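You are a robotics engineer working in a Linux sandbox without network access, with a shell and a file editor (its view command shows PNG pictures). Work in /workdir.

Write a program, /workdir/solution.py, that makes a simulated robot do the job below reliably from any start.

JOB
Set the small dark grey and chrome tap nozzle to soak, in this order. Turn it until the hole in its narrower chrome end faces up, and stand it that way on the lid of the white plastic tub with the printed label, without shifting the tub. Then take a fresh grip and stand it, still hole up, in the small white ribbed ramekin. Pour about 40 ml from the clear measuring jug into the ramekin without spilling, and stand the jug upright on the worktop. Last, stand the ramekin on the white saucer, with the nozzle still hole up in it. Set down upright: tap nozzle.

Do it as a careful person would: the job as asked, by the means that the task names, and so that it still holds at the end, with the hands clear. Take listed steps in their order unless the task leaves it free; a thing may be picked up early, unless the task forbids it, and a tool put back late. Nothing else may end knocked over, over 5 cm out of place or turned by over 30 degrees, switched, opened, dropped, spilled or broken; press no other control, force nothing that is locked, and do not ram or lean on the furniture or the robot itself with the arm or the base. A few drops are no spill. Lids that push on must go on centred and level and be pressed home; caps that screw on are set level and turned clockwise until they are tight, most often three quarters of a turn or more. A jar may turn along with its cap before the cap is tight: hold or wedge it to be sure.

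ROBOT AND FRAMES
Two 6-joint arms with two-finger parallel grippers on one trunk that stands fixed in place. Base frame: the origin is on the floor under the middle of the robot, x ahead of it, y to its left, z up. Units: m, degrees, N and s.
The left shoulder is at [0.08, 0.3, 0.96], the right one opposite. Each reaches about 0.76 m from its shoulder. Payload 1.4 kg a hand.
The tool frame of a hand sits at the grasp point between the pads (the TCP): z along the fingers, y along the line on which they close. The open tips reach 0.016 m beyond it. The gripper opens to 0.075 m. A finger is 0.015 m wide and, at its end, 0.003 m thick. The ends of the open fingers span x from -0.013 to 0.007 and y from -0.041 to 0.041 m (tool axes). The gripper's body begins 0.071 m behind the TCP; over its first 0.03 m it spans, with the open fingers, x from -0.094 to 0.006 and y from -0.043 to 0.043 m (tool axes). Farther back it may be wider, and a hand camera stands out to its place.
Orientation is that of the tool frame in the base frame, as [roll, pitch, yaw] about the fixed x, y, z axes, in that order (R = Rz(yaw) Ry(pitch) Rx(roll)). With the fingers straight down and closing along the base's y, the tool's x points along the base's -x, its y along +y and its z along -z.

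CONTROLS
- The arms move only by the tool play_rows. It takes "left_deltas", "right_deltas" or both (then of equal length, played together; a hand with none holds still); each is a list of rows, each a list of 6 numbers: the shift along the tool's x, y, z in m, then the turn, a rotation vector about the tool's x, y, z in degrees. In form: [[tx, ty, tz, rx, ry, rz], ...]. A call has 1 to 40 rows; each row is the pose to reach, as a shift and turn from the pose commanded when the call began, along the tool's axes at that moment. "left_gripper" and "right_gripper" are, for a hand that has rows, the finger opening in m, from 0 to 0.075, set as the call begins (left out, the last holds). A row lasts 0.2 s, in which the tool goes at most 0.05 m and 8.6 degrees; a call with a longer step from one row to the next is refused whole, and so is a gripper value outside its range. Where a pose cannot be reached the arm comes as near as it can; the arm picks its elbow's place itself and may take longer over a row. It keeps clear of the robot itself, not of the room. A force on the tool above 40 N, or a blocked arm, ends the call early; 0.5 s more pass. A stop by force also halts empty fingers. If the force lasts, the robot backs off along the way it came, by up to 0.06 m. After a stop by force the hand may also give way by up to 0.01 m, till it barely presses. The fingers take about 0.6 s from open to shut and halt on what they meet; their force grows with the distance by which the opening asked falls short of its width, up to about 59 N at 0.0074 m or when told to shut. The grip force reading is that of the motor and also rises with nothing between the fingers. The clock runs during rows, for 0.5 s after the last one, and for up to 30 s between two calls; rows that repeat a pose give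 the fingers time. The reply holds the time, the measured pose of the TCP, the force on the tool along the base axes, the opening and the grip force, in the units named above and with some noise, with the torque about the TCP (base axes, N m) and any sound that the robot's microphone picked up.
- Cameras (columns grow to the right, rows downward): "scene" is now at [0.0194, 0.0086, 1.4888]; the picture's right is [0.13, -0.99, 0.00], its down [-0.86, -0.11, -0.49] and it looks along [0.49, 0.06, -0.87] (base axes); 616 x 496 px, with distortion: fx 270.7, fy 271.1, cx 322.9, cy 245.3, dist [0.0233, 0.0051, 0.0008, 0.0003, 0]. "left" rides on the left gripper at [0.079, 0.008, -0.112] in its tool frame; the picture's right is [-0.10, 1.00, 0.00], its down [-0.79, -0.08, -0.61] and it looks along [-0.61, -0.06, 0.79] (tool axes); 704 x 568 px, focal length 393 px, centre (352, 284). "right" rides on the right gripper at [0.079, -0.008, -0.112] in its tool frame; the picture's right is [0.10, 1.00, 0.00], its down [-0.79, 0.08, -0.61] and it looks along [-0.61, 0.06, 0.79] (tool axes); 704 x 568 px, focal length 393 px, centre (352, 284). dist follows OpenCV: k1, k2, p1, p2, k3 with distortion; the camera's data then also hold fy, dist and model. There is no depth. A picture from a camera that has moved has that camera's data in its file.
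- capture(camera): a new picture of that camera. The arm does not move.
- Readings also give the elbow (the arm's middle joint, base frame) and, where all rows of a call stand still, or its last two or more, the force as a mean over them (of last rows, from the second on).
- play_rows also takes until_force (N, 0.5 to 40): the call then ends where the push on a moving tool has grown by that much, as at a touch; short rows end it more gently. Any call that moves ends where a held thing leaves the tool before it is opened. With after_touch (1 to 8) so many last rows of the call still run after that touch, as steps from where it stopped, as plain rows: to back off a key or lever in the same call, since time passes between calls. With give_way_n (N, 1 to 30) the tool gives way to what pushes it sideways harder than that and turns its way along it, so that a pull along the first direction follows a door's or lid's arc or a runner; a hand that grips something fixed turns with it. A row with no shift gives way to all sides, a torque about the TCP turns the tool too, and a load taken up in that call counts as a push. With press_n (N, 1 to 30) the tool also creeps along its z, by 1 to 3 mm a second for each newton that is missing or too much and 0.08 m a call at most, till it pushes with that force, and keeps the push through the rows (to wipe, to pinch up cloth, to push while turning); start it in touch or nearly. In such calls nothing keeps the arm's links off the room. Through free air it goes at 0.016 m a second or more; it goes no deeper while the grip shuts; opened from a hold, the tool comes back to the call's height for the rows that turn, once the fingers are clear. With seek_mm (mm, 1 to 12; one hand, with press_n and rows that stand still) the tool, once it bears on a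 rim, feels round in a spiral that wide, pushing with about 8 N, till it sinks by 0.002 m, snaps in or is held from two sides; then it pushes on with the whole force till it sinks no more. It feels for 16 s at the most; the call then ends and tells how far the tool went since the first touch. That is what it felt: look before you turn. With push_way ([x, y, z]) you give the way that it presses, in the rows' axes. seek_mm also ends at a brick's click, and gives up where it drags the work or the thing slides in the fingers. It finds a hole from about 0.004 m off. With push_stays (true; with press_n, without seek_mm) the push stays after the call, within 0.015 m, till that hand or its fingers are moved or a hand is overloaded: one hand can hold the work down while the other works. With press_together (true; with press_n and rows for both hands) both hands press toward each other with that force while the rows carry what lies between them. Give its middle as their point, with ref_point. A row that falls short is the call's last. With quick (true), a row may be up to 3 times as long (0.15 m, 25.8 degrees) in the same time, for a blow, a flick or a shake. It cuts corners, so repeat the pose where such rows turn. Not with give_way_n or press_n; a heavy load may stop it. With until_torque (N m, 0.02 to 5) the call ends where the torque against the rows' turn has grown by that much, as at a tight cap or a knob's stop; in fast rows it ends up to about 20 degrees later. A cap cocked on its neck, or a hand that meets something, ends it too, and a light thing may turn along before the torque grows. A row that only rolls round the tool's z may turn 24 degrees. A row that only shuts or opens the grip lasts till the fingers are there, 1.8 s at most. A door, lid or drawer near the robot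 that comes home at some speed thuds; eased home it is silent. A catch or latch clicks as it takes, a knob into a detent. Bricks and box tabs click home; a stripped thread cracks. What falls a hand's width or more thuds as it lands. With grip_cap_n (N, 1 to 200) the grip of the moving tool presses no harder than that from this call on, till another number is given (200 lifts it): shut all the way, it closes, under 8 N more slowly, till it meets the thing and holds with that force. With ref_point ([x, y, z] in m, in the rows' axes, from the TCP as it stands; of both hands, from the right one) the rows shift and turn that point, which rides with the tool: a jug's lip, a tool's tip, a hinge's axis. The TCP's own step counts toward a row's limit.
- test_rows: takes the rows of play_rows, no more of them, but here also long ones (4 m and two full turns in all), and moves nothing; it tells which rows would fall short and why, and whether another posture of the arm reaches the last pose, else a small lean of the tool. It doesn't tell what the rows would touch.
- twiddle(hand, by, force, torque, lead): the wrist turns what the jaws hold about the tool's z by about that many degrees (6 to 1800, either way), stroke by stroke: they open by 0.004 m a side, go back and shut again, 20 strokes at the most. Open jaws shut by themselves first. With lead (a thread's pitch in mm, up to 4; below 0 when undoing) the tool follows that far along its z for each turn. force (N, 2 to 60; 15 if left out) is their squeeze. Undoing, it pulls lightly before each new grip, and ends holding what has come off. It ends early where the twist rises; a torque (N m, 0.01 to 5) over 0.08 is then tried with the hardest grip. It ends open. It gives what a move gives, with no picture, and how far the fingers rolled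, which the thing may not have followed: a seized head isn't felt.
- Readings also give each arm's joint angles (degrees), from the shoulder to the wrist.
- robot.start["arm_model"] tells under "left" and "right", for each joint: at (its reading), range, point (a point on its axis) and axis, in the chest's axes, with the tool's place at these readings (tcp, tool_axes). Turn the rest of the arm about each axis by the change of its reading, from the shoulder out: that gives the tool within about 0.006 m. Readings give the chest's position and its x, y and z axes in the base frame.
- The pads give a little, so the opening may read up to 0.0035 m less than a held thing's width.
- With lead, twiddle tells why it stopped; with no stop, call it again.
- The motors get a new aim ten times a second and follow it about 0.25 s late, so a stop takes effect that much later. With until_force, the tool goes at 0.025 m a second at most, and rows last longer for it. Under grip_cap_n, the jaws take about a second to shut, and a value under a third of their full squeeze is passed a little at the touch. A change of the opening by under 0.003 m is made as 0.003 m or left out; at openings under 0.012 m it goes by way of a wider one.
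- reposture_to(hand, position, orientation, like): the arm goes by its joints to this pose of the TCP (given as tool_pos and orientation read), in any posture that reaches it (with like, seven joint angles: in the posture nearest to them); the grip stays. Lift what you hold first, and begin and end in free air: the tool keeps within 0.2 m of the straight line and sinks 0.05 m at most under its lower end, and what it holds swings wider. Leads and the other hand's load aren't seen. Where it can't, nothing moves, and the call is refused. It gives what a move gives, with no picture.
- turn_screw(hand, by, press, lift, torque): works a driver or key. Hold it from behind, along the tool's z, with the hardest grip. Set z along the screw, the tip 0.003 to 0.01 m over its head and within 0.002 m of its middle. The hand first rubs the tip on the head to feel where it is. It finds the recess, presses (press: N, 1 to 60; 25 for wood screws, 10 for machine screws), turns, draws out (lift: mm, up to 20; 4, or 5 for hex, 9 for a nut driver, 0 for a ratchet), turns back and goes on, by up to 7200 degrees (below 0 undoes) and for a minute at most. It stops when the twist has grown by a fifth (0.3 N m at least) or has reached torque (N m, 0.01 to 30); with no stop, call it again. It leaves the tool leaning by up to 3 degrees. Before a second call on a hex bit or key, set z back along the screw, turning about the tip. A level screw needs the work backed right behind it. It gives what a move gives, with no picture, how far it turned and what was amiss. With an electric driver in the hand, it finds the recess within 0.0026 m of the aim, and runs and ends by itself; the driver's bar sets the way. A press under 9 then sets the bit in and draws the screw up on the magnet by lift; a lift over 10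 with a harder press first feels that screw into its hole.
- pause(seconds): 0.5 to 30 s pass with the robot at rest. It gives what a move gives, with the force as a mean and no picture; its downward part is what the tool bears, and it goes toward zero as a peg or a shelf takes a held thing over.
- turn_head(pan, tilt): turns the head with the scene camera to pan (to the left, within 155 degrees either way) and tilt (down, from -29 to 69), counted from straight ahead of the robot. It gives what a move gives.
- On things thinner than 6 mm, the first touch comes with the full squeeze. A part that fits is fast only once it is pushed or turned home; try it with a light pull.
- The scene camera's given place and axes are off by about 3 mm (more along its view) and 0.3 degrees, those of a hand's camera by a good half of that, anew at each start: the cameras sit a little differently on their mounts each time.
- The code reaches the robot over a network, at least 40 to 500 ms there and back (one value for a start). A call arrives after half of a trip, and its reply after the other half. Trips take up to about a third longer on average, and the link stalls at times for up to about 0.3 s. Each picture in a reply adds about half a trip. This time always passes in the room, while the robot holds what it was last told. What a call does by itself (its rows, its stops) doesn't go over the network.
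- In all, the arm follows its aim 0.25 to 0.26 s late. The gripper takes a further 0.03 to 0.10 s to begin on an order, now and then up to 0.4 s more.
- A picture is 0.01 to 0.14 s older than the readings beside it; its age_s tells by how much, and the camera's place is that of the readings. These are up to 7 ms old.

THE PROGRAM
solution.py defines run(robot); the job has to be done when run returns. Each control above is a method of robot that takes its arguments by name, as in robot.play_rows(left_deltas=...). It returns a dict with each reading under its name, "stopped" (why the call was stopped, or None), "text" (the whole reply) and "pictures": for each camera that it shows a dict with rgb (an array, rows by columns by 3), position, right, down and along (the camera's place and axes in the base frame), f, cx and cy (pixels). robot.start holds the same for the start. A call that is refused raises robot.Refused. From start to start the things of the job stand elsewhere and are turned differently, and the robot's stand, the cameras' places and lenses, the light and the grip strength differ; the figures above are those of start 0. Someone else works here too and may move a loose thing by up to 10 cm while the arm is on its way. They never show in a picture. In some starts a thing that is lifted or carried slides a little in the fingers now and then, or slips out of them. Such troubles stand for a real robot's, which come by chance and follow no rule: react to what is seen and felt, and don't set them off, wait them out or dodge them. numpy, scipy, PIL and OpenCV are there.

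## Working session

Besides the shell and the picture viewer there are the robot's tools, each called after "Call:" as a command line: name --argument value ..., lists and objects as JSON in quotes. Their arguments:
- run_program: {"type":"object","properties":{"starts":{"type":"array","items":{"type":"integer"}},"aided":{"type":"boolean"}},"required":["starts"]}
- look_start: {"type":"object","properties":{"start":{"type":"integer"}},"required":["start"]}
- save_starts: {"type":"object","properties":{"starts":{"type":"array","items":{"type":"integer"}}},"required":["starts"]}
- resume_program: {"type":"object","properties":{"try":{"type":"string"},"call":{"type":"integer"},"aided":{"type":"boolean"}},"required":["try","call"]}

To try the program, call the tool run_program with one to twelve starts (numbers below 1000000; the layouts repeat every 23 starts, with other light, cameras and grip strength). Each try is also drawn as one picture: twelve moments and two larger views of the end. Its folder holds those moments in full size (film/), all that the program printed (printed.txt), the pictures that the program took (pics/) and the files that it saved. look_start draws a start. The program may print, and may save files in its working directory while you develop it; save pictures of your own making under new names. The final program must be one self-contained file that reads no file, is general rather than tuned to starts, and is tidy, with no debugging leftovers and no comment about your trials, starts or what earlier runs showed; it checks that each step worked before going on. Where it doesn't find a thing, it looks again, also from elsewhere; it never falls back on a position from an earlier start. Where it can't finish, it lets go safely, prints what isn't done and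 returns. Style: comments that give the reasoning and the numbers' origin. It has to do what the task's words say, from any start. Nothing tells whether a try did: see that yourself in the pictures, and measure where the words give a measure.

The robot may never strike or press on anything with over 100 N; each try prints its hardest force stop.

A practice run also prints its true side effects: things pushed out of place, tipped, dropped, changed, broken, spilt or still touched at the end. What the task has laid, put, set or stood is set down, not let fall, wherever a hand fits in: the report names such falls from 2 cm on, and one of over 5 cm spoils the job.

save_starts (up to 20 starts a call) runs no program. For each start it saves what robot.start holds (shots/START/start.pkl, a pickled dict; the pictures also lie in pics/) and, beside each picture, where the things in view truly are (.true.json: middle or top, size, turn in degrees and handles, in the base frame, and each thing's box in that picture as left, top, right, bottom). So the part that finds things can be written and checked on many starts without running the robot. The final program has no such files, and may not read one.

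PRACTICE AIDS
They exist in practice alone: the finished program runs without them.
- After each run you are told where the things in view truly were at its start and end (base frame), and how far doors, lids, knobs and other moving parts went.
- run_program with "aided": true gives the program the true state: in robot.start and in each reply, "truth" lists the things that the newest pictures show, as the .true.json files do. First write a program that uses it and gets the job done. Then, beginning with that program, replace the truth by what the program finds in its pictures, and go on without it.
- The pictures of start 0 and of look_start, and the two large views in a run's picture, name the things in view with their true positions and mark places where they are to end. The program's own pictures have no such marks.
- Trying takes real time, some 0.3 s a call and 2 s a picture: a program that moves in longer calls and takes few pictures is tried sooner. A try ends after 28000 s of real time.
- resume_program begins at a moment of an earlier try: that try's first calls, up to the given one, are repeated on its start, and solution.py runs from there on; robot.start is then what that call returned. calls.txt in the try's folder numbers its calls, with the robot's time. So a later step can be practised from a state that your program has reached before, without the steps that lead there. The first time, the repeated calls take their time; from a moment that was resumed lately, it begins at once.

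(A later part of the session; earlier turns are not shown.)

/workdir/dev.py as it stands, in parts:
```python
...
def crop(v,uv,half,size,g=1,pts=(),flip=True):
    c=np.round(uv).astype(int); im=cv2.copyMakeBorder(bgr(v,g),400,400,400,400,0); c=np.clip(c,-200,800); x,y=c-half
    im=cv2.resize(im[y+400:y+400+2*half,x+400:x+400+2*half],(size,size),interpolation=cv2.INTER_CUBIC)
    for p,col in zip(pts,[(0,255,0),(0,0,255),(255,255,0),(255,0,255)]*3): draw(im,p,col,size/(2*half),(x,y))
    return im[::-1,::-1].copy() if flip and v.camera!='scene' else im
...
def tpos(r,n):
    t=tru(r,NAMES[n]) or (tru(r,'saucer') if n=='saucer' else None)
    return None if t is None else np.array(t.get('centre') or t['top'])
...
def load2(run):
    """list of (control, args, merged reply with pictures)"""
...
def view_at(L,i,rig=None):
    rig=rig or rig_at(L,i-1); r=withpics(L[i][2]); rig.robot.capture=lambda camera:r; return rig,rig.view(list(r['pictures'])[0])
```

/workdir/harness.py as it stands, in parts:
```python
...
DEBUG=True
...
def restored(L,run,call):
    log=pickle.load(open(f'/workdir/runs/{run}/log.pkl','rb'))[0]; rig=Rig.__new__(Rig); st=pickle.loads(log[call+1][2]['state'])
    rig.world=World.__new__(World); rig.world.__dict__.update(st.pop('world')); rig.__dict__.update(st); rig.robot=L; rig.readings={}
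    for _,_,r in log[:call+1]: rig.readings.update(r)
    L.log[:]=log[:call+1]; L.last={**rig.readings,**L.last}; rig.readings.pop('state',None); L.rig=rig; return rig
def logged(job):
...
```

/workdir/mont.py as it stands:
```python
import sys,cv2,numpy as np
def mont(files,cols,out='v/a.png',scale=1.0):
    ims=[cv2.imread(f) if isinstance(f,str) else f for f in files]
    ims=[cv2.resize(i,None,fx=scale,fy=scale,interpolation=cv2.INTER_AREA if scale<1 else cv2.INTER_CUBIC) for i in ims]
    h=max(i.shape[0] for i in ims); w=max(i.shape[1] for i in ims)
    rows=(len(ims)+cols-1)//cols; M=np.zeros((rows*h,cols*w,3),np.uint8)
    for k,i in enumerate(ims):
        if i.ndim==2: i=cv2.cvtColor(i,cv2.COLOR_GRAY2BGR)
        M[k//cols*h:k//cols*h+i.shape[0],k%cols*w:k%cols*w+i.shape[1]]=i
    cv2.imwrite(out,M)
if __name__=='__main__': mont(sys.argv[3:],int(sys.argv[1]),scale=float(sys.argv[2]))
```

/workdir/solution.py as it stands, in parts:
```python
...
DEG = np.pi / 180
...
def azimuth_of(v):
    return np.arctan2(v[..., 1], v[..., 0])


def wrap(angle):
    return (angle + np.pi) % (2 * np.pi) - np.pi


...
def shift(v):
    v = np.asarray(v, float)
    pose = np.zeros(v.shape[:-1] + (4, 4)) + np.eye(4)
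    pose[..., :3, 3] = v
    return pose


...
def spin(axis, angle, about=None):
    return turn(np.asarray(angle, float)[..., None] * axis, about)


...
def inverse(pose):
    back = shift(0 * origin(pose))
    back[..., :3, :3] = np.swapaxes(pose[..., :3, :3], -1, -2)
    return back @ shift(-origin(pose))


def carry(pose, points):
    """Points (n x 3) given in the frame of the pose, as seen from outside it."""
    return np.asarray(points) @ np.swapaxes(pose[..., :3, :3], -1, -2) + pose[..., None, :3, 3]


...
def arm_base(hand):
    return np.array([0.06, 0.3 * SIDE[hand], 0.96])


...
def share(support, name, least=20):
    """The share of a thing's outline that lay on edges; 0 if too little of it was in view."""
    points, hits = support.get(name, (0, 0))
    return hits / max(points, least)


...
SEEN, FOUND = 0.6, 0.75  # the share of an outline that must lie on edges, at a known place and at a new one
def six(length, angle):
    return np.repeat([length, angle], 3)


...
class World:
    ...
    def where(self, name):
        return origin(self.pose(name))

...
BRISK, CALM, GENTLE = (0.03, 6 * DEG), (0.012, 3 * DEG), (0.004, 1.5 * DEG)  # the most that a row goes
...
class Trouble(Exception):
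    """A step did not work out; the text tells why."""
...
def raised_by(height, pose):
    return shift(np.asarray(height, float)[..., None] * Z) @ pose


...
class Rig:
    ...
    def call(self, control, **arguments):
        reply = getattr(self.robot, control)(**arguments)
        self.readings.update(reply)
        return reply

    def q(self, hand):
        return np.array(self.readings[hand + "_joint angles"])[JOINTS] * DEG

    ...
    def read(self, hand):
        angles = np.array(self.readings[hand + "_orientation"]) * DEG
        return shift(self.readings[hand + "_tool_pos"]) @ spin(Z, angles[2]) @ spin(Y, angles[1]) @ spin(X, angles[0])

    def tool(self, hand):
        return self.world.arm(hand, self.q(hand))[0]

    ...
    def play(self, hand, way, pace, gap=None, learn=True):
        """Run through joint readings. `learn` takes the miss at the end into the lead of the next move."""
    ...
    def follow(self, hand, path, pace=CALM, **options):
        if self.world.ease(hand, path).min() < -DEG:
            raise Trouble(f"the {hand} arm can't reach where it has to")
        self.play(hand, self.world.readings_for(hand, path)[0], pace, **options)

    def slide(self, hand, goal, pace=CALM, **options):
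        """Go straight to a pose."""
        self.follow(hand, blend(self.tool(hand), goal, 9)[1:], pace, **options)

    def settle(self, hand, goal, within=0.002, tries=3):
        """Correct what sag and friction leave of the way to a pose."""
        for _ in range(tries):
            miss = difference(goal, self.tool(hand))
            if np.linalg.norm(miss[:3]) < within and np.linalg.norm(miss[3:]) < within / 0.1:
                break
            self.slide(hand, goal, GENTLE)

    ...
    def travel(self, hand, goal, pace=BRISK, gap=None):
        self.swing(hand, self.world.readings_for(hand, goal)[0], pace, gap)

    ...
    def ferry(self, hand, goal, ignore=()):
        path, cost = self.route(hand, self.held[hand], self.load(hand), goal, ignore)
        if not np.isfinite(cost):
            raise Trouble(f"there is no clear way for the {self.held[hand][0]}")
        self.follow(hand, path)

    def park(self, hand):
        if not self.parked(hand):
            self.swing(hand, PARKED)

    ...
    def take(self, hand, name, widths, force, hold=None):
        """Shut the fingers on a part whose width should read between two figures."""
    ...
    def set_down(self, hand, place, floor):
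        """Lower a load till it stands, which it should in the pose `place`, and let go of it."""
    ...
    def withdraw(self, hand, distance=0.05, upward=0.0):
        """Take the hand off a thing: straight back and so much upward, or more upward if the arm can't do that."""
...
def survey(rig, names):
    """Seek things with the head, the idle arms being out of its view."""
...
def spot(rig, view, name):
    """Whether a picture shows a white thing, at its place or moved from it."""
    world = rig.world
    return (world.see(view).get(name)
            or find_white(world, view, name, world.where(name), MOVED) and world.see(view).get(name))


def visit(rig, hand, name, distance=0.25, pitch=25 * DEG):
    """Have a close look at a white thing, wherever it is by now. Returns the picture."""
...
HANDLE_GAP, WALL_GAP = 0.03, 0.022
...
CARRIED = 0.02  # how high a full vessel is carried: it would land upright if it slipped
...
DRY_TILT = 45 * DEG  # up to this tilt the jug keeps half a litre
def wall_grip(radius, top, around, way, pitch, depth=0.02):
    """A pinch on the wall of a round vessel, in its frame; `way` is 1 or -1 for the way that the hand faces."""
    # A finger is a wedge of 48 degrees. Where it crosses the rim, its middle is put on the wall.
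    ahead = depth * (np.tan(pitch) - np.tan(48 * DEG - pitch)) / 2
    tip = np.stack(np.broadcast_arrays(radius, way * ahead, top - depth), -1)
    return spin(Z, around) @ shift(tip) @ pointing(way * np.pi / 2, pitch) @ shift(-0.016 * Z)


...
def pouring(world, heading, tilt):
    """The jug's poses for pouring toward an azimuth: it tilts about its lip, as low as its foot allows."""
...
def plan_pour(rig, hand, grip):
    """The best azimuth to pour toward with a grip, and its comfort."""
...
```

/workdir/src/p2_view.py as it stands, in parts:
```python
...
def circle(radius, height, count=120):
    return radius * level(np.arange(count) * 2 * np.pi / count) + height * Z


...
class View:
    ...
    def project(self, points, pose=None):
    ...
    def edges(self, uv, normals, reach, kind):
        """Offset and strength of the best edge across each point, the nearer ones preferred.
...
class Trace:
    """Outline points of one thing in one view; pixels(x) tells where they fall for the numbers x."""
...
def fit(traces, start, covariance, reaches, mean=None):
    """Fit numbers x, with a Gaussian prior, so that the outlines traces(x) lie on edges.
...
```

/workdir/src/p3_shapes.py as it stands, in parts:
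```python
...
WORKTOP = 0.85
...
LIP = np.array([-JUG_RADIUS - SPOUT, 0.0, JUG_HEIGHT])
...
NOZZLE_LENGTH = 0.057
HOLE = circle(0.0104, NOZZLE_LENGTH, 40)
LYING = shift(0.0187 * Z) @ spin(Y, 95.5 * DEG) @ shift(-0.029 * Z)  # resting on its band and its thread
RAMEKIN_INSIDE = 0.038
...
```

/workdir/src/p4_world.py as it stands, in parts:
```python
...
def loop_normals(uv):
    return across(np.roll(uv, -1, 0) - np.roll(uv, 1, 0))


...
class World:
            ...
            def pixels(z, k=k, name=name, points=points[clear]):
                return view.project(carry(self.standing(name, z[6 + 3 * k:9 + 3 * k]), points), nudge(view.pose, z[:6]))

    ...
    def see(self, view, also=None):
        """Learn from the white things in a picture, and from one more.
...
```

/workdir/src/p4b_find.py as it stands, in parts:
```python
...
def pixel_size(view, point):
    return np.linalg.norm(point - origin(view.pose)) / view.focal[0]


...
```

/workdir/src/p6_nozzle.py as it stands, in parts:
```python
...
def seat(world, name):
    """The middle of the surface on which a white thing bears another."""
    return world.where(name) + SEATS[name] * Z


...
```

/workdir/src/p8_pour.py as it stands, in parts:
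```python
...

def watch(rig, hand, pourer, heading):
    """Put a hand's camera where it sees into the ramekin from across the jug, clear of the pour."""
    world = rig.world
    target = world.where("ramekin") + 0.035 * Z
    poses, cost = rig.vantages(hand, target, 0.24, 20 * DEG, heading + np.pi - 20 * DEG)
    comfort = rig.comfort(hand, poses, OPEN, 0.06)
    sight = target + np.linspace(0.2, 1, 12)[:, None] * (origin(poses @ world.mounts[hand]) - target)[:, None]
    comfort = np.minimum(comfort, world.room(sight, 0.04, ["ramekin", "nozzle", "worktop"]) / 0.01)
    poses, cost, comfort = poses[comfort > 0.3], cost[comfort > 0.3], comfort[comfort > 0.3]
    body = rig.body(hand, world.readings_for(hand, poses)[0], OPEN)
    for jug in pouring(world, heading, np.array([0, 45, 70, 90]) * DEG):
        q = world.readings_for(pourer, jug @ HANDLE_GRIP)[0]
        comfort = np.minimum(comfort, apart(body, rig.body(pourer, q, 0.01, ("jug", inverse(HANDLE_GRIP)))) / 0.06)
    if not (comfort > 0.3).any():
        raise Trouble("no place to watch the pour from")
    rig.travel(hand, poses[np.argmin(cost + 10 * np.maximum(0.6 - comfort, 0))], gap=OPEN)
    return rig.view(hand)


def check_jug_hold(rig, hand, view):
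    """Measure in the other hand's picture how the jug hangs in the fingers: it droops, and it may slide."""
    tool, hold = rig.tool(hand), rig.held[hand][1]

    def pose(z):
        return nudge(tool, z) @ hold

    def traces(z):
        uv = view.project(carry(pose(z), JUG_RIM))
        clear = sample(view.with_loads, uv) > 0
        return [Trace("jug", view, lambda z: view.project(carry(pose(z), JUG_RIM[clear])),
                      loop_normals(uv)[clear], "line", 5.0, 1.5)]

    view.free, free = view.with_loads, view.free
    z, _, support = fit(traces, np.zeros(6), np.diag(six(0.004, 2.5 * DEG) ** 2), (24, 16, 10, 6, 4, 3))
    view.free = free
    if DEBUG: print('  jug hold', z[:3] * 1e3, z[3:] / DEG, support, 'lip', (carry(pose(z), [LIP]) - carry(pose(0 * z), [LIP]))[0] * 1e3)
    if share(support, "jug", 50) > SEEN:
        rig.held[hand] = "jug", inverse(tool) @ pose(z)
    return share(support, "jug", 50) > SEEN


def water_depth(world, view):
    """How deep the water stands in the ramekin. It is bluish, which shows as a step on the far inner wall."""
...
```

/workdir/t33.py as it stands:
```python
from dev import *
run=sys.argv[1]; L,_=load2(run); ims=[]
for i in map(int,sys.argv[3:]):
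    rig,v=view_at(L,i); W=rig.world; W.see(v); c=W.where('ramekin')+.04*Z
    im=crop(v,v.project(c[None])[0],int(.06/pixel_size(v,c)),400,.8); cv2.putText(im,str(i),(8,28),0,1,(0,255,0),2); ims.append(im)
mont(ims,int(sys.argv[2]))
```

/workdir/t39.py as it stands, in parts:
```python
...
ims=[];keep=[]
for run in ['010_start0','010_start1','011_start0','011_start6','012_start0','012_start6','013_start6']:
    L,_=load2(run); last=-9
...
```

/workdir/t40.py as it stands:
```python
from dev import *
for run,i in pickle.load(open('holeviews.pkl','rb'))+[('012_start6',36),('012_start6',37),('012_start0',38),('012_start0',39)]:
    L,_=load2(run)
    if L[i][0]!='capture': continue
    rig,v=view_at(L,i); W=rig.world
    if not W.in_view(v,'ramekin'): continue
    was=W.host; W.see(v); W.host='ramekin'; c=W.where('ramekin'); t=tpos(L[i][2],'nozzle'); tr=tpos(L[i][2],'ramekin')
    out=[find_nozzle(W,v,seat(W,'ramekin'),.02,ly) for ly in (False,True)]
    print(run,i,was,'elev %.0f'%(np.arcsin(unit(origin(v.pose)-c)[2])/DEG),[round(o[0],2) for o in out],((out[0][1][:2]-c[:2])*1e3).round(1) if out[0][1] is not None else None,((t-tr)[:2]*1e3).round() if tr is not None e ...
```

```bash
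cd /workdir && cat > t41.py <<'E'
from dev import *
ims=[]
for run,i in [('012_start6',74),('012_start6',88),('012_start6',63),('013_start6',128),('012_start0',104),('010_start1',78),('013_start6',152),('013_start6',134)]:
    L,_=load2(run); rig,v=view_at(L,i); W=rig.world; W.see(v); W.host='ramekin'; t=tpos(L[i][2],'nozzle'); tr=tpos(L[i][2],'ramekin')
    c=seat(W,'ramekin')+(t-tr)*[1,1,0]; N=-loop_normals(v.project(c+HOLE)); U=circle(1,0,40)
    tr=Trace('h',v,lambda z:v.project(c+[z[0],z[1],.057]+U*(.0104+z[2])),N,'dark',10.)
    z,_,s=fit(lambda z:[tr],np.zeros(3),np.eye(3)*.002**2,(4,3,3)); uv=tr.pixels(z); off,st=v.edges(uv,N,3,'dark'); print(run,i,z*1e3,s,st.round(0)[::4],off.round(1)[::4])
    cc=c+.057*Z; ims.append(crop(v,v.project(cc[None])[0],int(.025/pixel_size(v,cc)),380,.8,[uv,uv+off[:,None]*N]))
mont(ims,4)
E
python3 t41.py
```

```text
012_start6 74 [-0.1375 -0.4095 -1.0376] {'h': (40, 40)} [ 89. 126. 121. 146. 141. 139. 101.  68. 123. 122.] [-0.2 -0.1 -0.1  0.2  0.  -0.2  0.1 -0.2  0.2  0. ]
012_start6 88 [-0.2653 -0.3478 -1.0177] {'h': (40, 40)} [ 89.  83. 113. 146.  82.  43.  59.  81. 120. 109.] [-0.2 -0.1 -0.2  0.1  0.2 -0.  -0.3 -0.3  0.2  0.2]
012_start6 63 [-0.2335 -0.624   0.0085] {'h': (40, 27)} [24. 28. 41. 37. 33. 26. 40. 45. 84. 61.] [-0.3 -0.2  0.2 -0.1  1.5 -0.3 -0.1 -0.1  3.   3. ]
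013_start6 128 [-0.2448 -0.4089 -0.5727] {'h': (40, 40)} [ 90. 102. 115. 160. 153. 159. 110. 115. 149. 124.] [-0.2 -0.1 -0.2  0.1  0.3 -0.1 -0.3 -0.3  0.2  0.2]
012_start0 104 [-0.1567  0.0147 -0.6853] {'h': (40, 40)} [ 59.  54.  81. 129. 169. 166. 174. 125. 105.  76.] [ 0.2 -0.4 -0.1  0.   0.2 -0.1 -0.1 -0.2  0.   0. ]
010_start1 78 [ 0.0844  0.185  -0.358 ] {'h': (40, 40)} [ 51.  28.  69. 137. 158. 160. 135. 144. 117.  58.] [-0.2  0.1 -0.2 -0.   0.3 -0.1 -0.4 -0.1  0.1  0.2]
013_start6 152 [-0.4271  0.0191 -0.2561] {'h': (40, 39)} [ 44.  75.  63.  61. 101.  71.  43.  37.  55.  32.] [ 0.6 -0.3 -0.4 -0.2  1.5  0.1 -0.3 -0.2 -0.  -0. ]
013_start6 134 [ 1.1406 -0.1672  0.0999] {'h': (40, 37)} [ 90.  25. 106.  95.  83.  56.  41.  51.  17.  10.] [-0.4 -0.4  0.6  0.1 -0.1 -0.1 -0.  -0.1  0.8  0.3]
```

View /workdir/v/a.png

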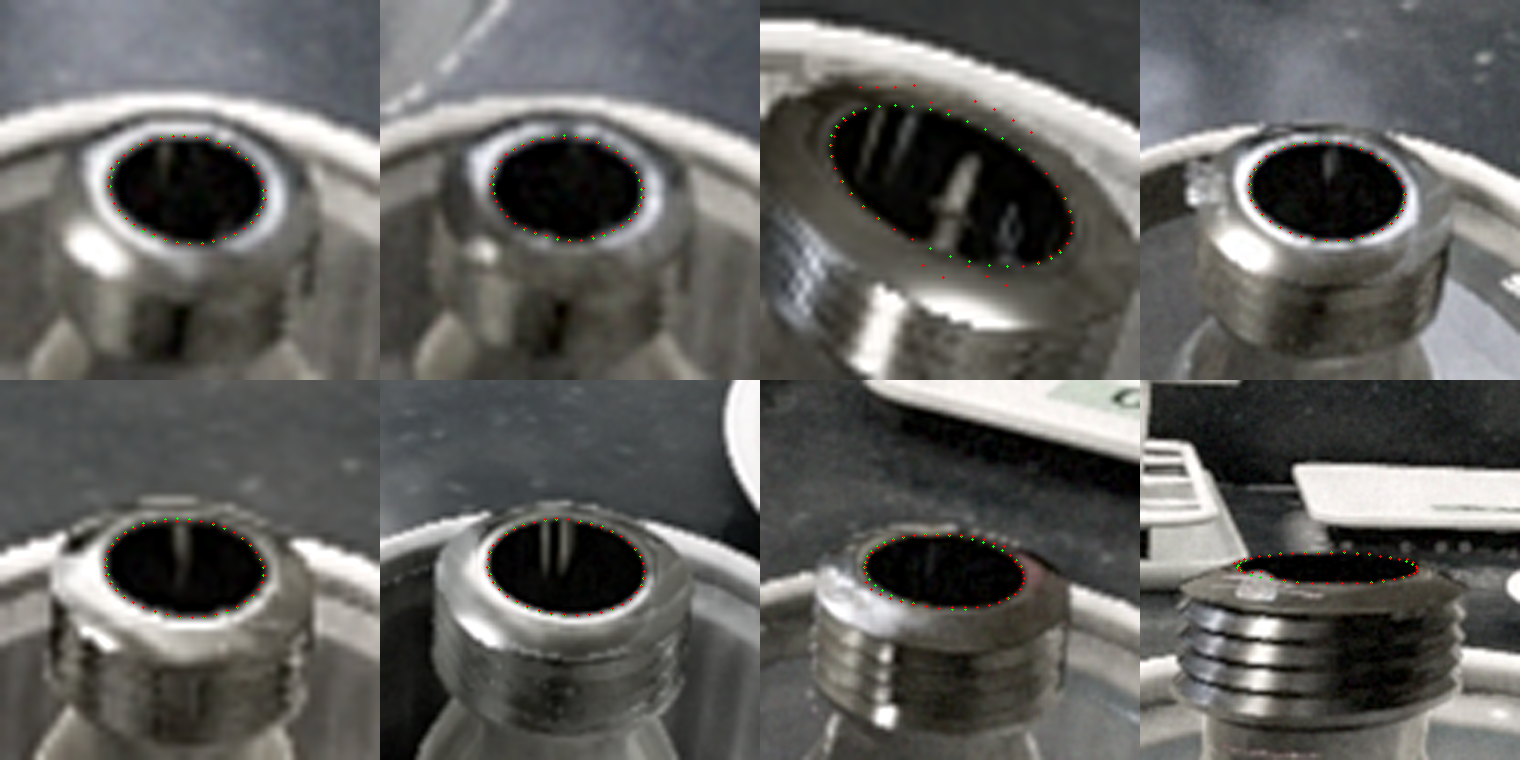

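```bash
cd /workdir && sed -i 's/HOLE = circle(0.0104/HOLE = circle(0.0099/' src/p3_shapes.py && python3 t40.py | grep ramekin | cut -d' ' -f1,2,6- | tr '\n' ';' && python3 - <<'E'
s=open('src/p8_pour.py').read()
s=s.replace('''    z, _, support = fit(traces, np.zeros(6), np.diag(six(0.004, 2.5 * DEG) ** 2), (24, 16, 10, 6, 4, 3))
    view.free = free
    if DEBUG: print('  jug hold', z[:3] * 1e3, z[3:] / DEG, support, 'lip', (carry(pose(z), [LIP]) - carry(pose(0 * z), [LIP]))[0] * 1e3)
    if share(support, "jug", 50) > SEEN:
        rig.held[hand] = "jug", inverse(tool) @ pose(z)
    return share(support, "jug", 50) > SEEN
''','''    for spread, reaches, least in ((six(0.0015, DEG), (9, 6, 4, 3), SEEN), (six(0.005, 4 * DEG), (30, 20, 12, 7, 4, 3), FOUND)):
        z, _, support = fit(traces, np.zeros(6), np.diag(spread ** 2), reaches)
        if DEBUG: print('  jug hold', z[:3] * 1e3, z[3:] / DEG, support, 'lip', (carry(pose(z), [LIP]) - carry(pose(0 * z), [LIP]))[0] * 1e3)
        if share(support, "jug", 50) > least:
            rig.held[hand] = "jug", inverse(tool) @ pose(z)
            break
    view.free = free
''')
s=s.replace("np.array([0, 45, 70, 90]) * DEG","np.array([0, 45, 70, 85]) * DEG")
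s+='''

def volume_in(world, view):
    """The water in the ramekin, in ml. It stands in the ring between the wall and the nozzle's band."""
    return max(water_depth(world, view), 0) * np.pi * (RAMEKIN_INSIDE ** 2 - 0.0198 ** 2) * 1e6


def line_up(rig, hand, eye):
    """Bring the jug beside the ramekin, tilted as far as is safe, under the other hand's eye. Returns the azimuth."""
    world = rig.world
    for _ in range(4):
        heading, comfort = plan_pour(rig, hand, inverse(rig.held[hand][1]))
        if comfort < 0.1:
            raise Trouble("the jug can't reach the ramekin")
        before = world.where("ramekin")

        def there(view):
            if not spot(rig, view, "ramekin"):
                survey(rig, ["ramekin"])
                return False
            return np.linalg.norm(world.where("ramekin") - before) < 0.015

        if not there(watch(rig, eye, hand, heading)):
            continue
        rig.ferry(hand, pouring(world, heading, 0.0))
        if there(rig.view(eye)):
            return heading
    raise Trouble("can't get the jug and the ramekin together")


def pour(rig, hand, eye):
    """Tilt the jug step by step till the ramekin holds the amount. Returns what it holds in the end."""
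    world = rig.world
    heading = line_up(rig, hand, eye)

    def tilt_to(angles, pace):
        rig.follow(hand, pouring(world, heading, np.atleast_1d(angles)) @ inverse(rig.held[hand][1]), pace)

    def gauge():
        view = rig.view(eye)
        if not world.see(view).get("ramekin") or np.linalg.norm(world.where("ramekin") - place) > 0.006:
            raise Trouble("lost sight of the ramekin")
        return view, volume_in(world, view)

    place, tilt = world.where("ramekin"), DRY_TILT
    tilt_to(np.linspace(0, tilt, 10), CALM)
    try:
        view, volume = gauge()
        world.see(view, "nozzle")
        check_jug_hold(rig, hand, view)
        rig.settle(hand, pouring(world, heading, tilt) @ inverse(rig.held[hand][1]))
        flow, time = 0.0, rig.readings["time"]
        # Near the onset a degree lifts about 12 ml above the lip, which runs off as over a weir: at
        # 0.05 ml/s times that amount to the power of 1.5. The flow stops a second after the picture.
        while volume + flow * 1.0 < AMOUNT - 1 and tilt < 85 * DEG:
            to_come = (flow / 0.05) ** (2 / 3)
            step = np.clip((AMOUNT + 10 - volume - to_come) / 12, 0, 1.5) * DEG
            if step > 0.4 * DEG:
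                tilt += step
                tilt_to(tilt, GENTLE)
            else:
                rig.call("pause", seconds=0.5)
            view, now = gauge()
            flow, time, volume = max(now - volume, 0) / (rig.readings["time"] - time), rig.readings["time"], now
            if DEBUG and (now > 0 or view.debug[0] > .05): print(f"   t{time:.1f} tilt {tilt / DEG:.1f} {volume:.1f} ml flow {flow:.1f}", np.array(view.debug).round(3))
    finally:
        if hand in rig.held:
            tilt_to(np.linspace(tilt - 3 * DEG, 0, 15), CALM)
    return gauge()[1]
'''
s=s.replace("def watch(","AMOUNT = 40  # ml\n\n\ndef watch(")
open('src/p8_pour.py','w').write(s)
E
cat > e9.py <<'E'
def dump(rig,h):
    W=rig.world
    for way in (-1,1):
        around=np.arange(-180,180,3)*DEG; g=wall_grip(.042,.046,around,way,50*DEG,.015); c=rig.comfort(h,W.pose('ramekin')@g,WALL_GAP,.012,['ramekin','nozzle'])-.1*abs(wrap(azimuth_of((W.pose('ramekin')@g)[:,:3,2])-azimuth_of(W.where('ramekin')-arm_base(h))))
        if c.max()>.5: break
    g=g[c.argmax()]; T=W.pose('ramekin')@g; rig.travel(h,raised_by(.04,T),gap=WALL_GAP); rig.slide(h,T,GENTLE); rig.settle(h,T)
    rig.take(h,'ramekin',(0,.02),200); W.floor.pop('nozzle',0)
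    rig.slide(h,raised_by(.16,rig.tool(h))); q=rig.q(h)
    for s in (1,-1):
        try:
            a=q.copy(); a[5]=s*115*DEG; a[3]-=35*DEG; rig.play(h,np.linspace(rig.q(h),a,20),CALM)
        except Trouble as e: print(e)
        rig.call('pause',seconds=6); print(SHOW('ramekin'))
def job(L):
    rig=restored(L,'012_start6',72); W=rig.world; h='left'; home=rig.source[h][0]
    rig.slide(h,raised_by(CARRIED,rig.tool(h)),GENTLE)
    print('poured',pour(rig,h,'right'),L.last['time'])
    rig.ferry(h,raised_by(CARRIED,home)); rig.set_down(h,home,WORKTOP); rig.withdraw(h); print(SHOW('jug')); rig.park(h)
    v=visit(rig,'right','ramekin',.22,20*DEG); print(volume_in(W,v))
    dump(rig,'right')
run=logged(job)
E
cat src/p*.py harness.py e9.py > solution.py
```

```text
010_start1 78 [1.0, 0.52] [2.9 4.1] [3. 4.];012_start0 62 [0.93, 0.57] [5.8 6.9] [6. 7.];012_start0 104 [1.0, 0.64] [5.8 7. ] [6. 7.];012_start0 112 [1.0, 0.58] [6.1 7.2] [6. 7.];012_start0 152 [1.0, 0.64] [6.  7.4] [6. 7.];012_start6 61 [0.72, 0.49] [3.9 4.2] [4. 4.];012_start6 63 [0.68, 0.53] [3.5 3.6] [4. 4.];012_start6 74 [1.0, 0.62] [3.9 3.7] [4. 4.];012_start6 88 [1.0, 0.58] [3.9 3.8] [4. 4.];012_start6 96 [1.0, 0.58] [3.9 3.8] [4. 4.];012_start6 104 [1.0, 0.6] [4.  3.7] [4. 4.];013_start6 126 [1.0, 0.64] [3.8 3.7] [4. 4.];013_start6 128 [1.0, 0.53] [3.8 3.7] [4. 4.];013_start6 130 [1.0, 0.67] [3.6 3.6] [4. 4.];013_start6 134 [0.95, 0.69] [4.4 3.5] [4. 4.];013_start6 152 [0.95, 0.56] [3.2 3.9] [4. 4.];013_start6 154 [0.97, 0.5] [3.2 3.9] [4. 4.];
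```

Call:
resume_program --try "012_start6" --call 72 --aided true

```text
start 6: the program ran to its end; ended at 344 s after 64 calls; force stops 0; side effects: ramekin tipped; spilled 32 ml or g; ramekin is still touched; something was spilt; picture: runs/014_start6/film.png
truly, at the start (base frame, m): tap nozzle middle [0.555, -0.302, 0.876], turned 159.0 degrees; tub lid middle [0.453, -0.133, 0.936], turned -89.0 degrees; ramekin top [0.456, 0.061, 0.858], turned 51.0 degrees; measuring jug middle [0.48, 0.291, 0.922], turned 107.0 degrees; ramekin middle [0.456, 0.061, 0.873], turned 51.0 degrees; right worktop top [0.72, -0.15, 0.85], turned -90.0 degrees; used saucer top [0.66, -0.096, 0.856], turned 7.0 degrees; scouring paste tub middle [0.453, -0.133, 0.896], turned -89.0 degrees; noodle bowl middle [0.55, -0.3, 0.892], turned -90.0 degrees; top drawer middle [0.674, 0.25, 0.734], slid to 0.0 (shut 0.0, open 0.575); teaspoon middle [0.685, 0.205, 0.857], turned -68.0 degrees; saucer middle [0.66, -0.096, 0.86], turned 7.0 degrees; tumbler middle [0.715, 0.325, 0.896], turned -90.0 degrees; mug middle [0.695, 0.42, 0.897], turned 145.0 degrees; left food cupboard door middle [0.429, -0.251, 0.486], turned to 0.0 degrees (shut 0.0, open 108.0); sink plug middle [0.688, 0.533, 0.865], turned -90.0 degrees
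truly, at the end (base frame, m): tap nozzle middle [0.438, -0.002, 0.868], turned 157.0 degrees; tub lid middle [0.453, -0.133, 0.936], turned -89.0 degrees; ramekin top [0.538, 0.136, 1.273], turned 83.0 degrees; measuring jug middle [0.479, 0.293, 0.922], turned 106.0 degrees; ramekin middle [0.523, 0.136, 1.271], turned 83.0 degrees; teaspoon middle [0.685, 0.205, 0.857], turned -68.0 degrees; scouring paste tub middle [0.453, -0.133, 0.896], turned -89.0 degrees
truly, parts that move: top drawer slides from 0 (shut) to 575 (open) mm: 0 at the start, 0 to 0 on the way, 0 at the end; left food cupboard door turns from 0 (shut) to 108 (open) degrees: 0 at the start, 0 to 0 on the way, 0 at the end; kettle switch turns from 0 (shut) to 14 (open) degrees: 0 at the start, 0 to 0 on the way, 0 at the end; kettle lid turns from 0 (shut) to 82 (open) degrees: -0 at the start, -0 to -0 on the way, -0 at the end; electric pot heat dial turns from 210 (shut) to 0 (open) degrees: 210 at the start, 210 to 210 on the way, 210 at the end; second drawer slides from 0 (shut) to 575 (open) mm: 0 at the start, 0 to 0 on the way, 0 at the end
79   jug hold [-0.4304 -1.9388 -1.4158] [ 0.9964 -0.7245  0.6666] {'jug': (91, 70)} lip [ 2.1112 -1.7888 -5.0521]
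85    t217.3 tilt 48.0 2.5 ml flow 1.2 [ 0.031 25.    24.     0.005]
87    t219.0 tilt 49.5 0.8 ml flow 0.0 [ 0.043 25.    25.     0.01 ]
89    t221.2 tilt 51.0 0.0 ml flow 0.0 [ 0.036 24.    24.     0.008]
91    t223.2 tilt 52.5 2.5 ml flow 1.2 [ 0.037 25.    24.     0.008]
93    t225.0 tilt 54.0 0.8 ml flow 0.0 [ 0.038 24.    24.     0.011]
95    t227.1 tilt 55.5 1.7 ml flow 0.4 [ 0.032 24.    24.     0.009]
97    t229.3 tilt 57.0 2.5 ml flow 0.4 [ 0.038 24.    24.     0.007]
99    t231.0 tilt 58.5 2.5 ml flow 0.0 [ 0.031 24.    23.     0.012]
103    t235.7 tilt 61.5 2.5 ml flow 1.2 [ 0.032 25.    24.     0.006]
105    t238.6 tilt 63.0 1.7 ml flow 0.0 [ 0.039 26.    24.     0.01 ]
107    t240.8 tilt 64.5 0.8 ml flow 0.0 [ 0.038 26.    25.     0.013]
109    t242.9 tilt 66.0 2.5 ml flow 0.8 [ 0.039 25.    24.     0.014]
111    t245.0 tilt 67.5 35.5 ml flow 15.7 [ 0.056 39.    24.     0.013]
113 poured 39.65795769444386 251.8
118    press [ 0.3236 -1.02    0.9842] 1.6
120 stood [0.481  0.2786 0.851 ] 0.1420130361848507 jug:[0.479, 0.293, 0.922] y106 t0
121 jug:[0.479, 0.293, 0.922] y106 t0
124 40.48416514641144
128 gap 0.0076 ramekin:[0.456, 0.06, 0.873] y48 t1
132 ramekin:[0.443, 0.209, 1.209] y3 t110
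136 ramekin:[0.523, 0.136, 1.271] y83 t99
```

```bash
cd /workdir && python3 t33.py 014_start6 3 107 109 111 113 124 79; head -3 runs/014_start6/calls.txt; sed -n 108,114p runs/014_start6/calls.txt
```

```text
1 2.9 s play_rows
2 7.4 s play_rows
3 10.4 s play_rows
108 242.9 s play_rows
109 243.2 s capture
110 245.0 s play_rows
111 245.3 s capture
112 251.8 s play_rows
113 252.1 s capture
114 263.8 s play_rows
```

View /workdir/v/a.png

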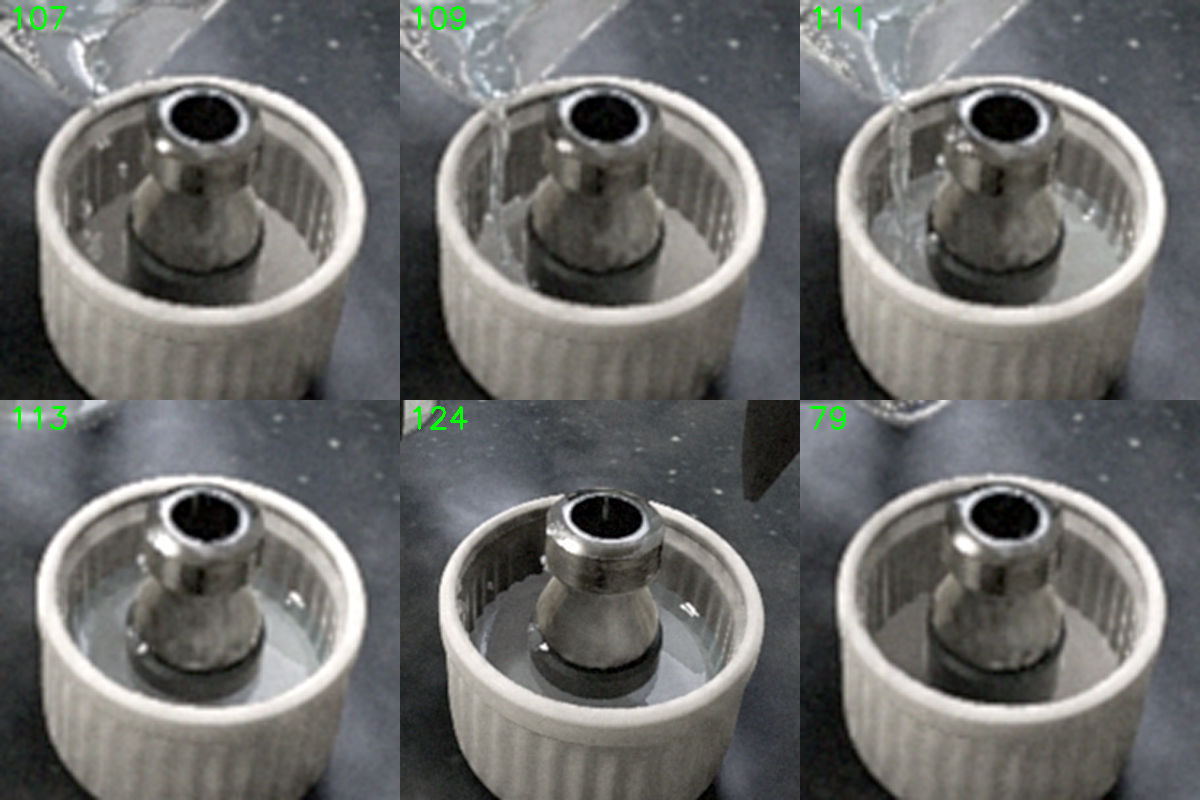

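```bash
cd /workdir && cat > e10.py <<'E'
def job(L):
    t=L.start['time']; run,call=('014_start6',112) if t>240 else ('012_start6',72)
    rig=restored(L,run,call); W=rig.world; h='left'; home=rig.source[h][0]
    rig.park('right'); rig.slide(h,raised_by(.05,rig.tool(h)))
    hold=inverse(rig.held[h][1]); P=shift([.45,.3,.93])@spin(Z,60*DEG); rig.slide(h,P@hold)
    for a in (125,):
        rig.follow(h,P@spin(Y,-np.linspace(0,a,20)*DEG,np.array([0,0,.09]))@hold,CALM); rig.call('pause',seconds=10); rig.view('scene'); print(SHOW('jug'))
run=logged(job)
E
cat src/p*.py harness.py e10.py > solution.py
```

```text
(no output)
```

Call:
resume_program --try "012_start6" --call 72 --aided true

```text
start 6: the program ran to its end; ended at 208 s after 6 calls; force stops 0; side effects: measuring jug tipped; spilled 194 ml or g; measuring jug is still touched; something was spilt; picture: runs/015_start6/film.png
truly, at the start (base frame, m): tap nozzle middle [0.555, -0.302, 0.876], turned 159.0 degrees; tub lid middle [0.453, -0.133, 0.936], turned -89.0 degrees; ramekin top [0.456, 0.061, 0.858], turned 51.0 degrees; measuring jug middle [0.48, 0.291, 0.922], turned 107.0 degrees; ramekin middle [0.456, 0.061, 0.873], turned 51.0 degrees; right worktop top [0.72, -0.15, 0.85], turned -90.0 degrees; used saucer top [0.66, -0.096, 0.856], turned 7.0 degrees; scouring paste tub middle [0.453, -0.133, 0.896], turned -89.0 degrees; noodle bowl middle [0.55, -0.3, 0.892], turned -90.0 degrees; top drawer middle [0.674, 0.25, 0.734], slid to 0.0 (shut 0.0, open 0.575); teaspoon middle [0.685, 0.205, 0.857], turned -68.0 degrees; saucer middle [0.66, -0.096, 0.86], turned 7.0 degrees; tumbler middle [0.715, 0.325, 0.896], turned -90.0 degrees; mug middle [0.695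, 0.42, 0.897], turned 145.0 degrees; left food cupboard door middle [0.429, -0.251, 0.486], turned to 0.0 degrees (shut 0.0, open 108.0); sink plug middle [0.688, 0.533, 0.865], turned -90.0 degrees
truly, at the end (base frame, m): tap nozzle middle [0.46, 0.065, 0.887], turned -49.0 degrees; tub lid middle [0.453, -0.133, 0.936], turned -89.0 degrees; ramekin top [0.456, 0.061, 0.858], turned 51.0 degrees; measuring jug middle [0.458, 0.304, 1.061], turned -124.0 degrees; ramekin middle [0.456, 0.061, 0.873], turned 51.0 degrees; right worktop top [0.72, -0.15, 0.85], turned -90.0 degrees; used saucer top [0.66, -0.096, 0.856], turned 7.0 degrees; tumbler middle [0.715, 0.325, 0.896], turned -90.0 degrees; mug middle [0.695, 0.42, 0.897], turned 145.0 degrees; teaspoon middle [0.685, 0.205, 0.857], turned -68.0 degrees
truly, parts that move: top drawer slides from 0 (shut) to 575 (open) mm: 0 at the start, 0 to 0 on the way, 0 at the end; left food cupboard door turns from 0 (shut) to 108 (open) degrees: 0 at the start, 0 to 0 on the way, 0 at the end; second drawer slides from 0 (shut) to 575 (open) mm: 0 at the start, 0 to 0 on the way, 0 at the end
78 jug:[0.458, 0.304, 1.061] y-124 t126
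```

Call:
resume_program --try "014_start6" --call 112 --aided true

```text
start 6: the program ran to its end; ended at 287 s after 7 calls; force stops 0; side effects: measuring jug tipped; spilled 162 ml or g; measuring jug is still touched; something was spilt; picture: runs/016_start6/film.png
truly, at the start (base frame, m): tap nozzle middle [0.555, -0.302, 0.876], turned 159.0 degrees; tub lid middle [0.453, -0.133, 0.936], turned -89.0 degrees; ramekin top [0.456, 0.061, 0.858], turned 51.0 degrees; measuring jug middle [0.48, 0.291, 0.922], turned 107.0 degrees; ramekin middle [0.456, 0.061, 0.873], turned 51.0 degrees; right worktop top [0.72, -0.15, 0.85], turned -90.0 degrees; used saucer top [0.66, -0.096, 0.856], turned 7.0 degrees; scouring paste tub middle [0.453, -0.133, 0.896], turned -89.0 degrees; noodle bowl middle [0.55, -0.3, 0.892], turned -90.0 degrees; top drawer middle [0.674, 0.25, 0.734], slid to 0.0 (shut 0.0, open 0.575); teaspoon middle [0.685, 0.205, 0.857], turned -68.0 degrees; saucer middle [0.66, -0.096, 0.86], turned 7.0 degrees; tumbler middle [0.715, 0.325, 0.896], turned -90.0 degrees; mug middle [0.695, 0.42, 0.897], turned 145.0 degrees; left food cupboard door middle [0.429, -0.251, 0.486], turned to 0.0 degrees (shut 0.0, open 108.0); sink plug middle [0.688, 0.533, 0.865], turned -90.0 degrees
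truly, at the end (base frame, m): tap nozzle middle [0.46, 0.065, 0.887], turned -49.0 degrees; tub lid middle [0.453, -0.133, 0.936], turned -89.0 degrees; ramekin top [0.456, 0.061, 0.858], turned 51.0 degrees; measuring jug middle [0.456, 0.3, 1.06], turned -123.0 degrees; ramekin middle [0.456, 0.061, 0.873], turned 51.0 degrees; right worktop top [0.72, -0.15, 0.85], turned -90.0 degrees; used saucer top [0.66, -0.096, 0.856], turned 7.0 degrees; tumbler middle [0.715, 0.325, 0.896], turned -90.0 degrees; mug middle [0.695, 0.42, 0.897], turned 145.0 degrees; teaspoon middle [0.685, 0.205, 0.857], turned -68.0 degrees
truly, parts that move: top drawer slides from 0 (shut) to 575 (open) mm: 0 at the start, 0 to 0 on the way, 0 at the end; left food cupboard door turns from 0 (shut) to 108 (open) degrees: 0 at the start, 0 to 0 on the way, 0 at the end; second drawer slides from 0 (shut) to 575 (open) mm: 0 at the start, 0 to 0 on the way, 0 at the end
119 jug:[0.456, 0.3, 1.06] y-123 t125
```

```bash
cd /workdir && cat > t42.py <<'E'
import numpy as np
rng=np.random.default_rng(0)
def sim(step0,cap,lag,extra):
    on=rng.uniform(58,69); k=rng.uniform(.04,.065); slope=rng.uniform(11,16); rtt=rng.uniform(.05,.6); cpu=rng.uniform(.2,.6); seen=rng.uniform(8,15)
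    S=dict(t=0.,th=54.,V=0.)
    def adv(T,th=None,dur=.2,delay=.25):
        a=S['th']; n=int(T/.02)
        for i in range(n):
            if th is not None: S['th']=a+(th-a)*np.clip((i*.02-delay)/dur,0,1)
            S['V']+=k*max((S['th']-on)*slope-S['V'],0)**1.5*.02
        S['t']+=n*.02
    tilt=54;V=0;flow=0;t0=0;n=0
    while V+min(flow,cap)*lag<40-1:
        st=np.clip((40+extra-V-(flow/.05)**(2/3))/13,0,step0); adv(cpu+rtt/2)
        if st>.4: tilt+=st; adv(.9,tilt+rng.normal(0,.15),.4)
        else: adv(.5)
        t=S['t']; adv(max(rtt-.07,0)); m=S['V']+rng.normal(0,.8) if S['V']>seen else 0; adv(rtt+.07)
        flow=max(m-V,0)/(t-t0); t0=t; V=m; n+=1
    adv(cpu+rtt/2); adv(2,tilt-8,.8); return S['V'],n
for a in [(1.5,5,1.5,10),(1.2,5,1.5,10),(1.,5,1.5,10),(1.2,4,1.5,6),(1.,4,1.5,6),(1.,3,1.5,6),(1.2,4,1.8,4)]:
    r=np.array([sim(*a) for _ in range(400)]); print(a,np.percentile(r[:,0],[0,2,50,98,100]).round(1),r[:,1].mean().round(1))
E
python3 t42.py
```

```text
(1.5, 5, 1.5, 10) [33.9 35.2 39.5 45.8 48.8] 10.4
(1.2, 5, 1.5, 10) [33.7 34.6 38.8 44.6 46.6] 13.2
(1.0, 5, 1.5, 10) [33.3 34.9 39.5 45.  48.5] 15.5
(1.2, 4, 1.5, 6) [34.8 35.6 38.8 44.  48.1] 13.9
(1.0, 4, 1.5, 6) [33.7 35.3 38.9 44.8 47.1] 16.7
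(1.0, 3, 1.5, 6) [34.5 35.9 39.1 43.9 45.6] 16.7
(1.2, 4, 1.8, 4) [33.  34.  38.1 43.  44.5] 14.3
```

```bash
cd /workdir && sed -i 's/^for a in \[.*\]:/for a in [(1.2,4,1.2,3),(1.,4,1.2,3),(1.,3,1.2,3),(1.2,3,1.2,0),(1.,3,1.2,5),(1.2,3,1.2,5)]:/' t42.py && python3 t42.py
```

```text
(1.2, 4, 1.2, 3) [35.4 36.2 39.4 43.1 44.7] 15.2
(1.0, 4, 1.2, 3) [35.6 36.1 39.4 43.5 44.9] 17.8
(1.0, 3, 1.2, 3) [34.7 36.6 39.3 42.8 44.9] 17.9
(1.2, 3, 1.2, 0) [34.8 36.5 39.2 43.5 46.9] 16.4
(1.0, 3, 1.2, 5) [35.7 36.4 39.5 43.9 45.8] 17.3
(1.2, 3, 1.2, 5) [35.1 37.  39.9 43.9 47.2] 14.6
```

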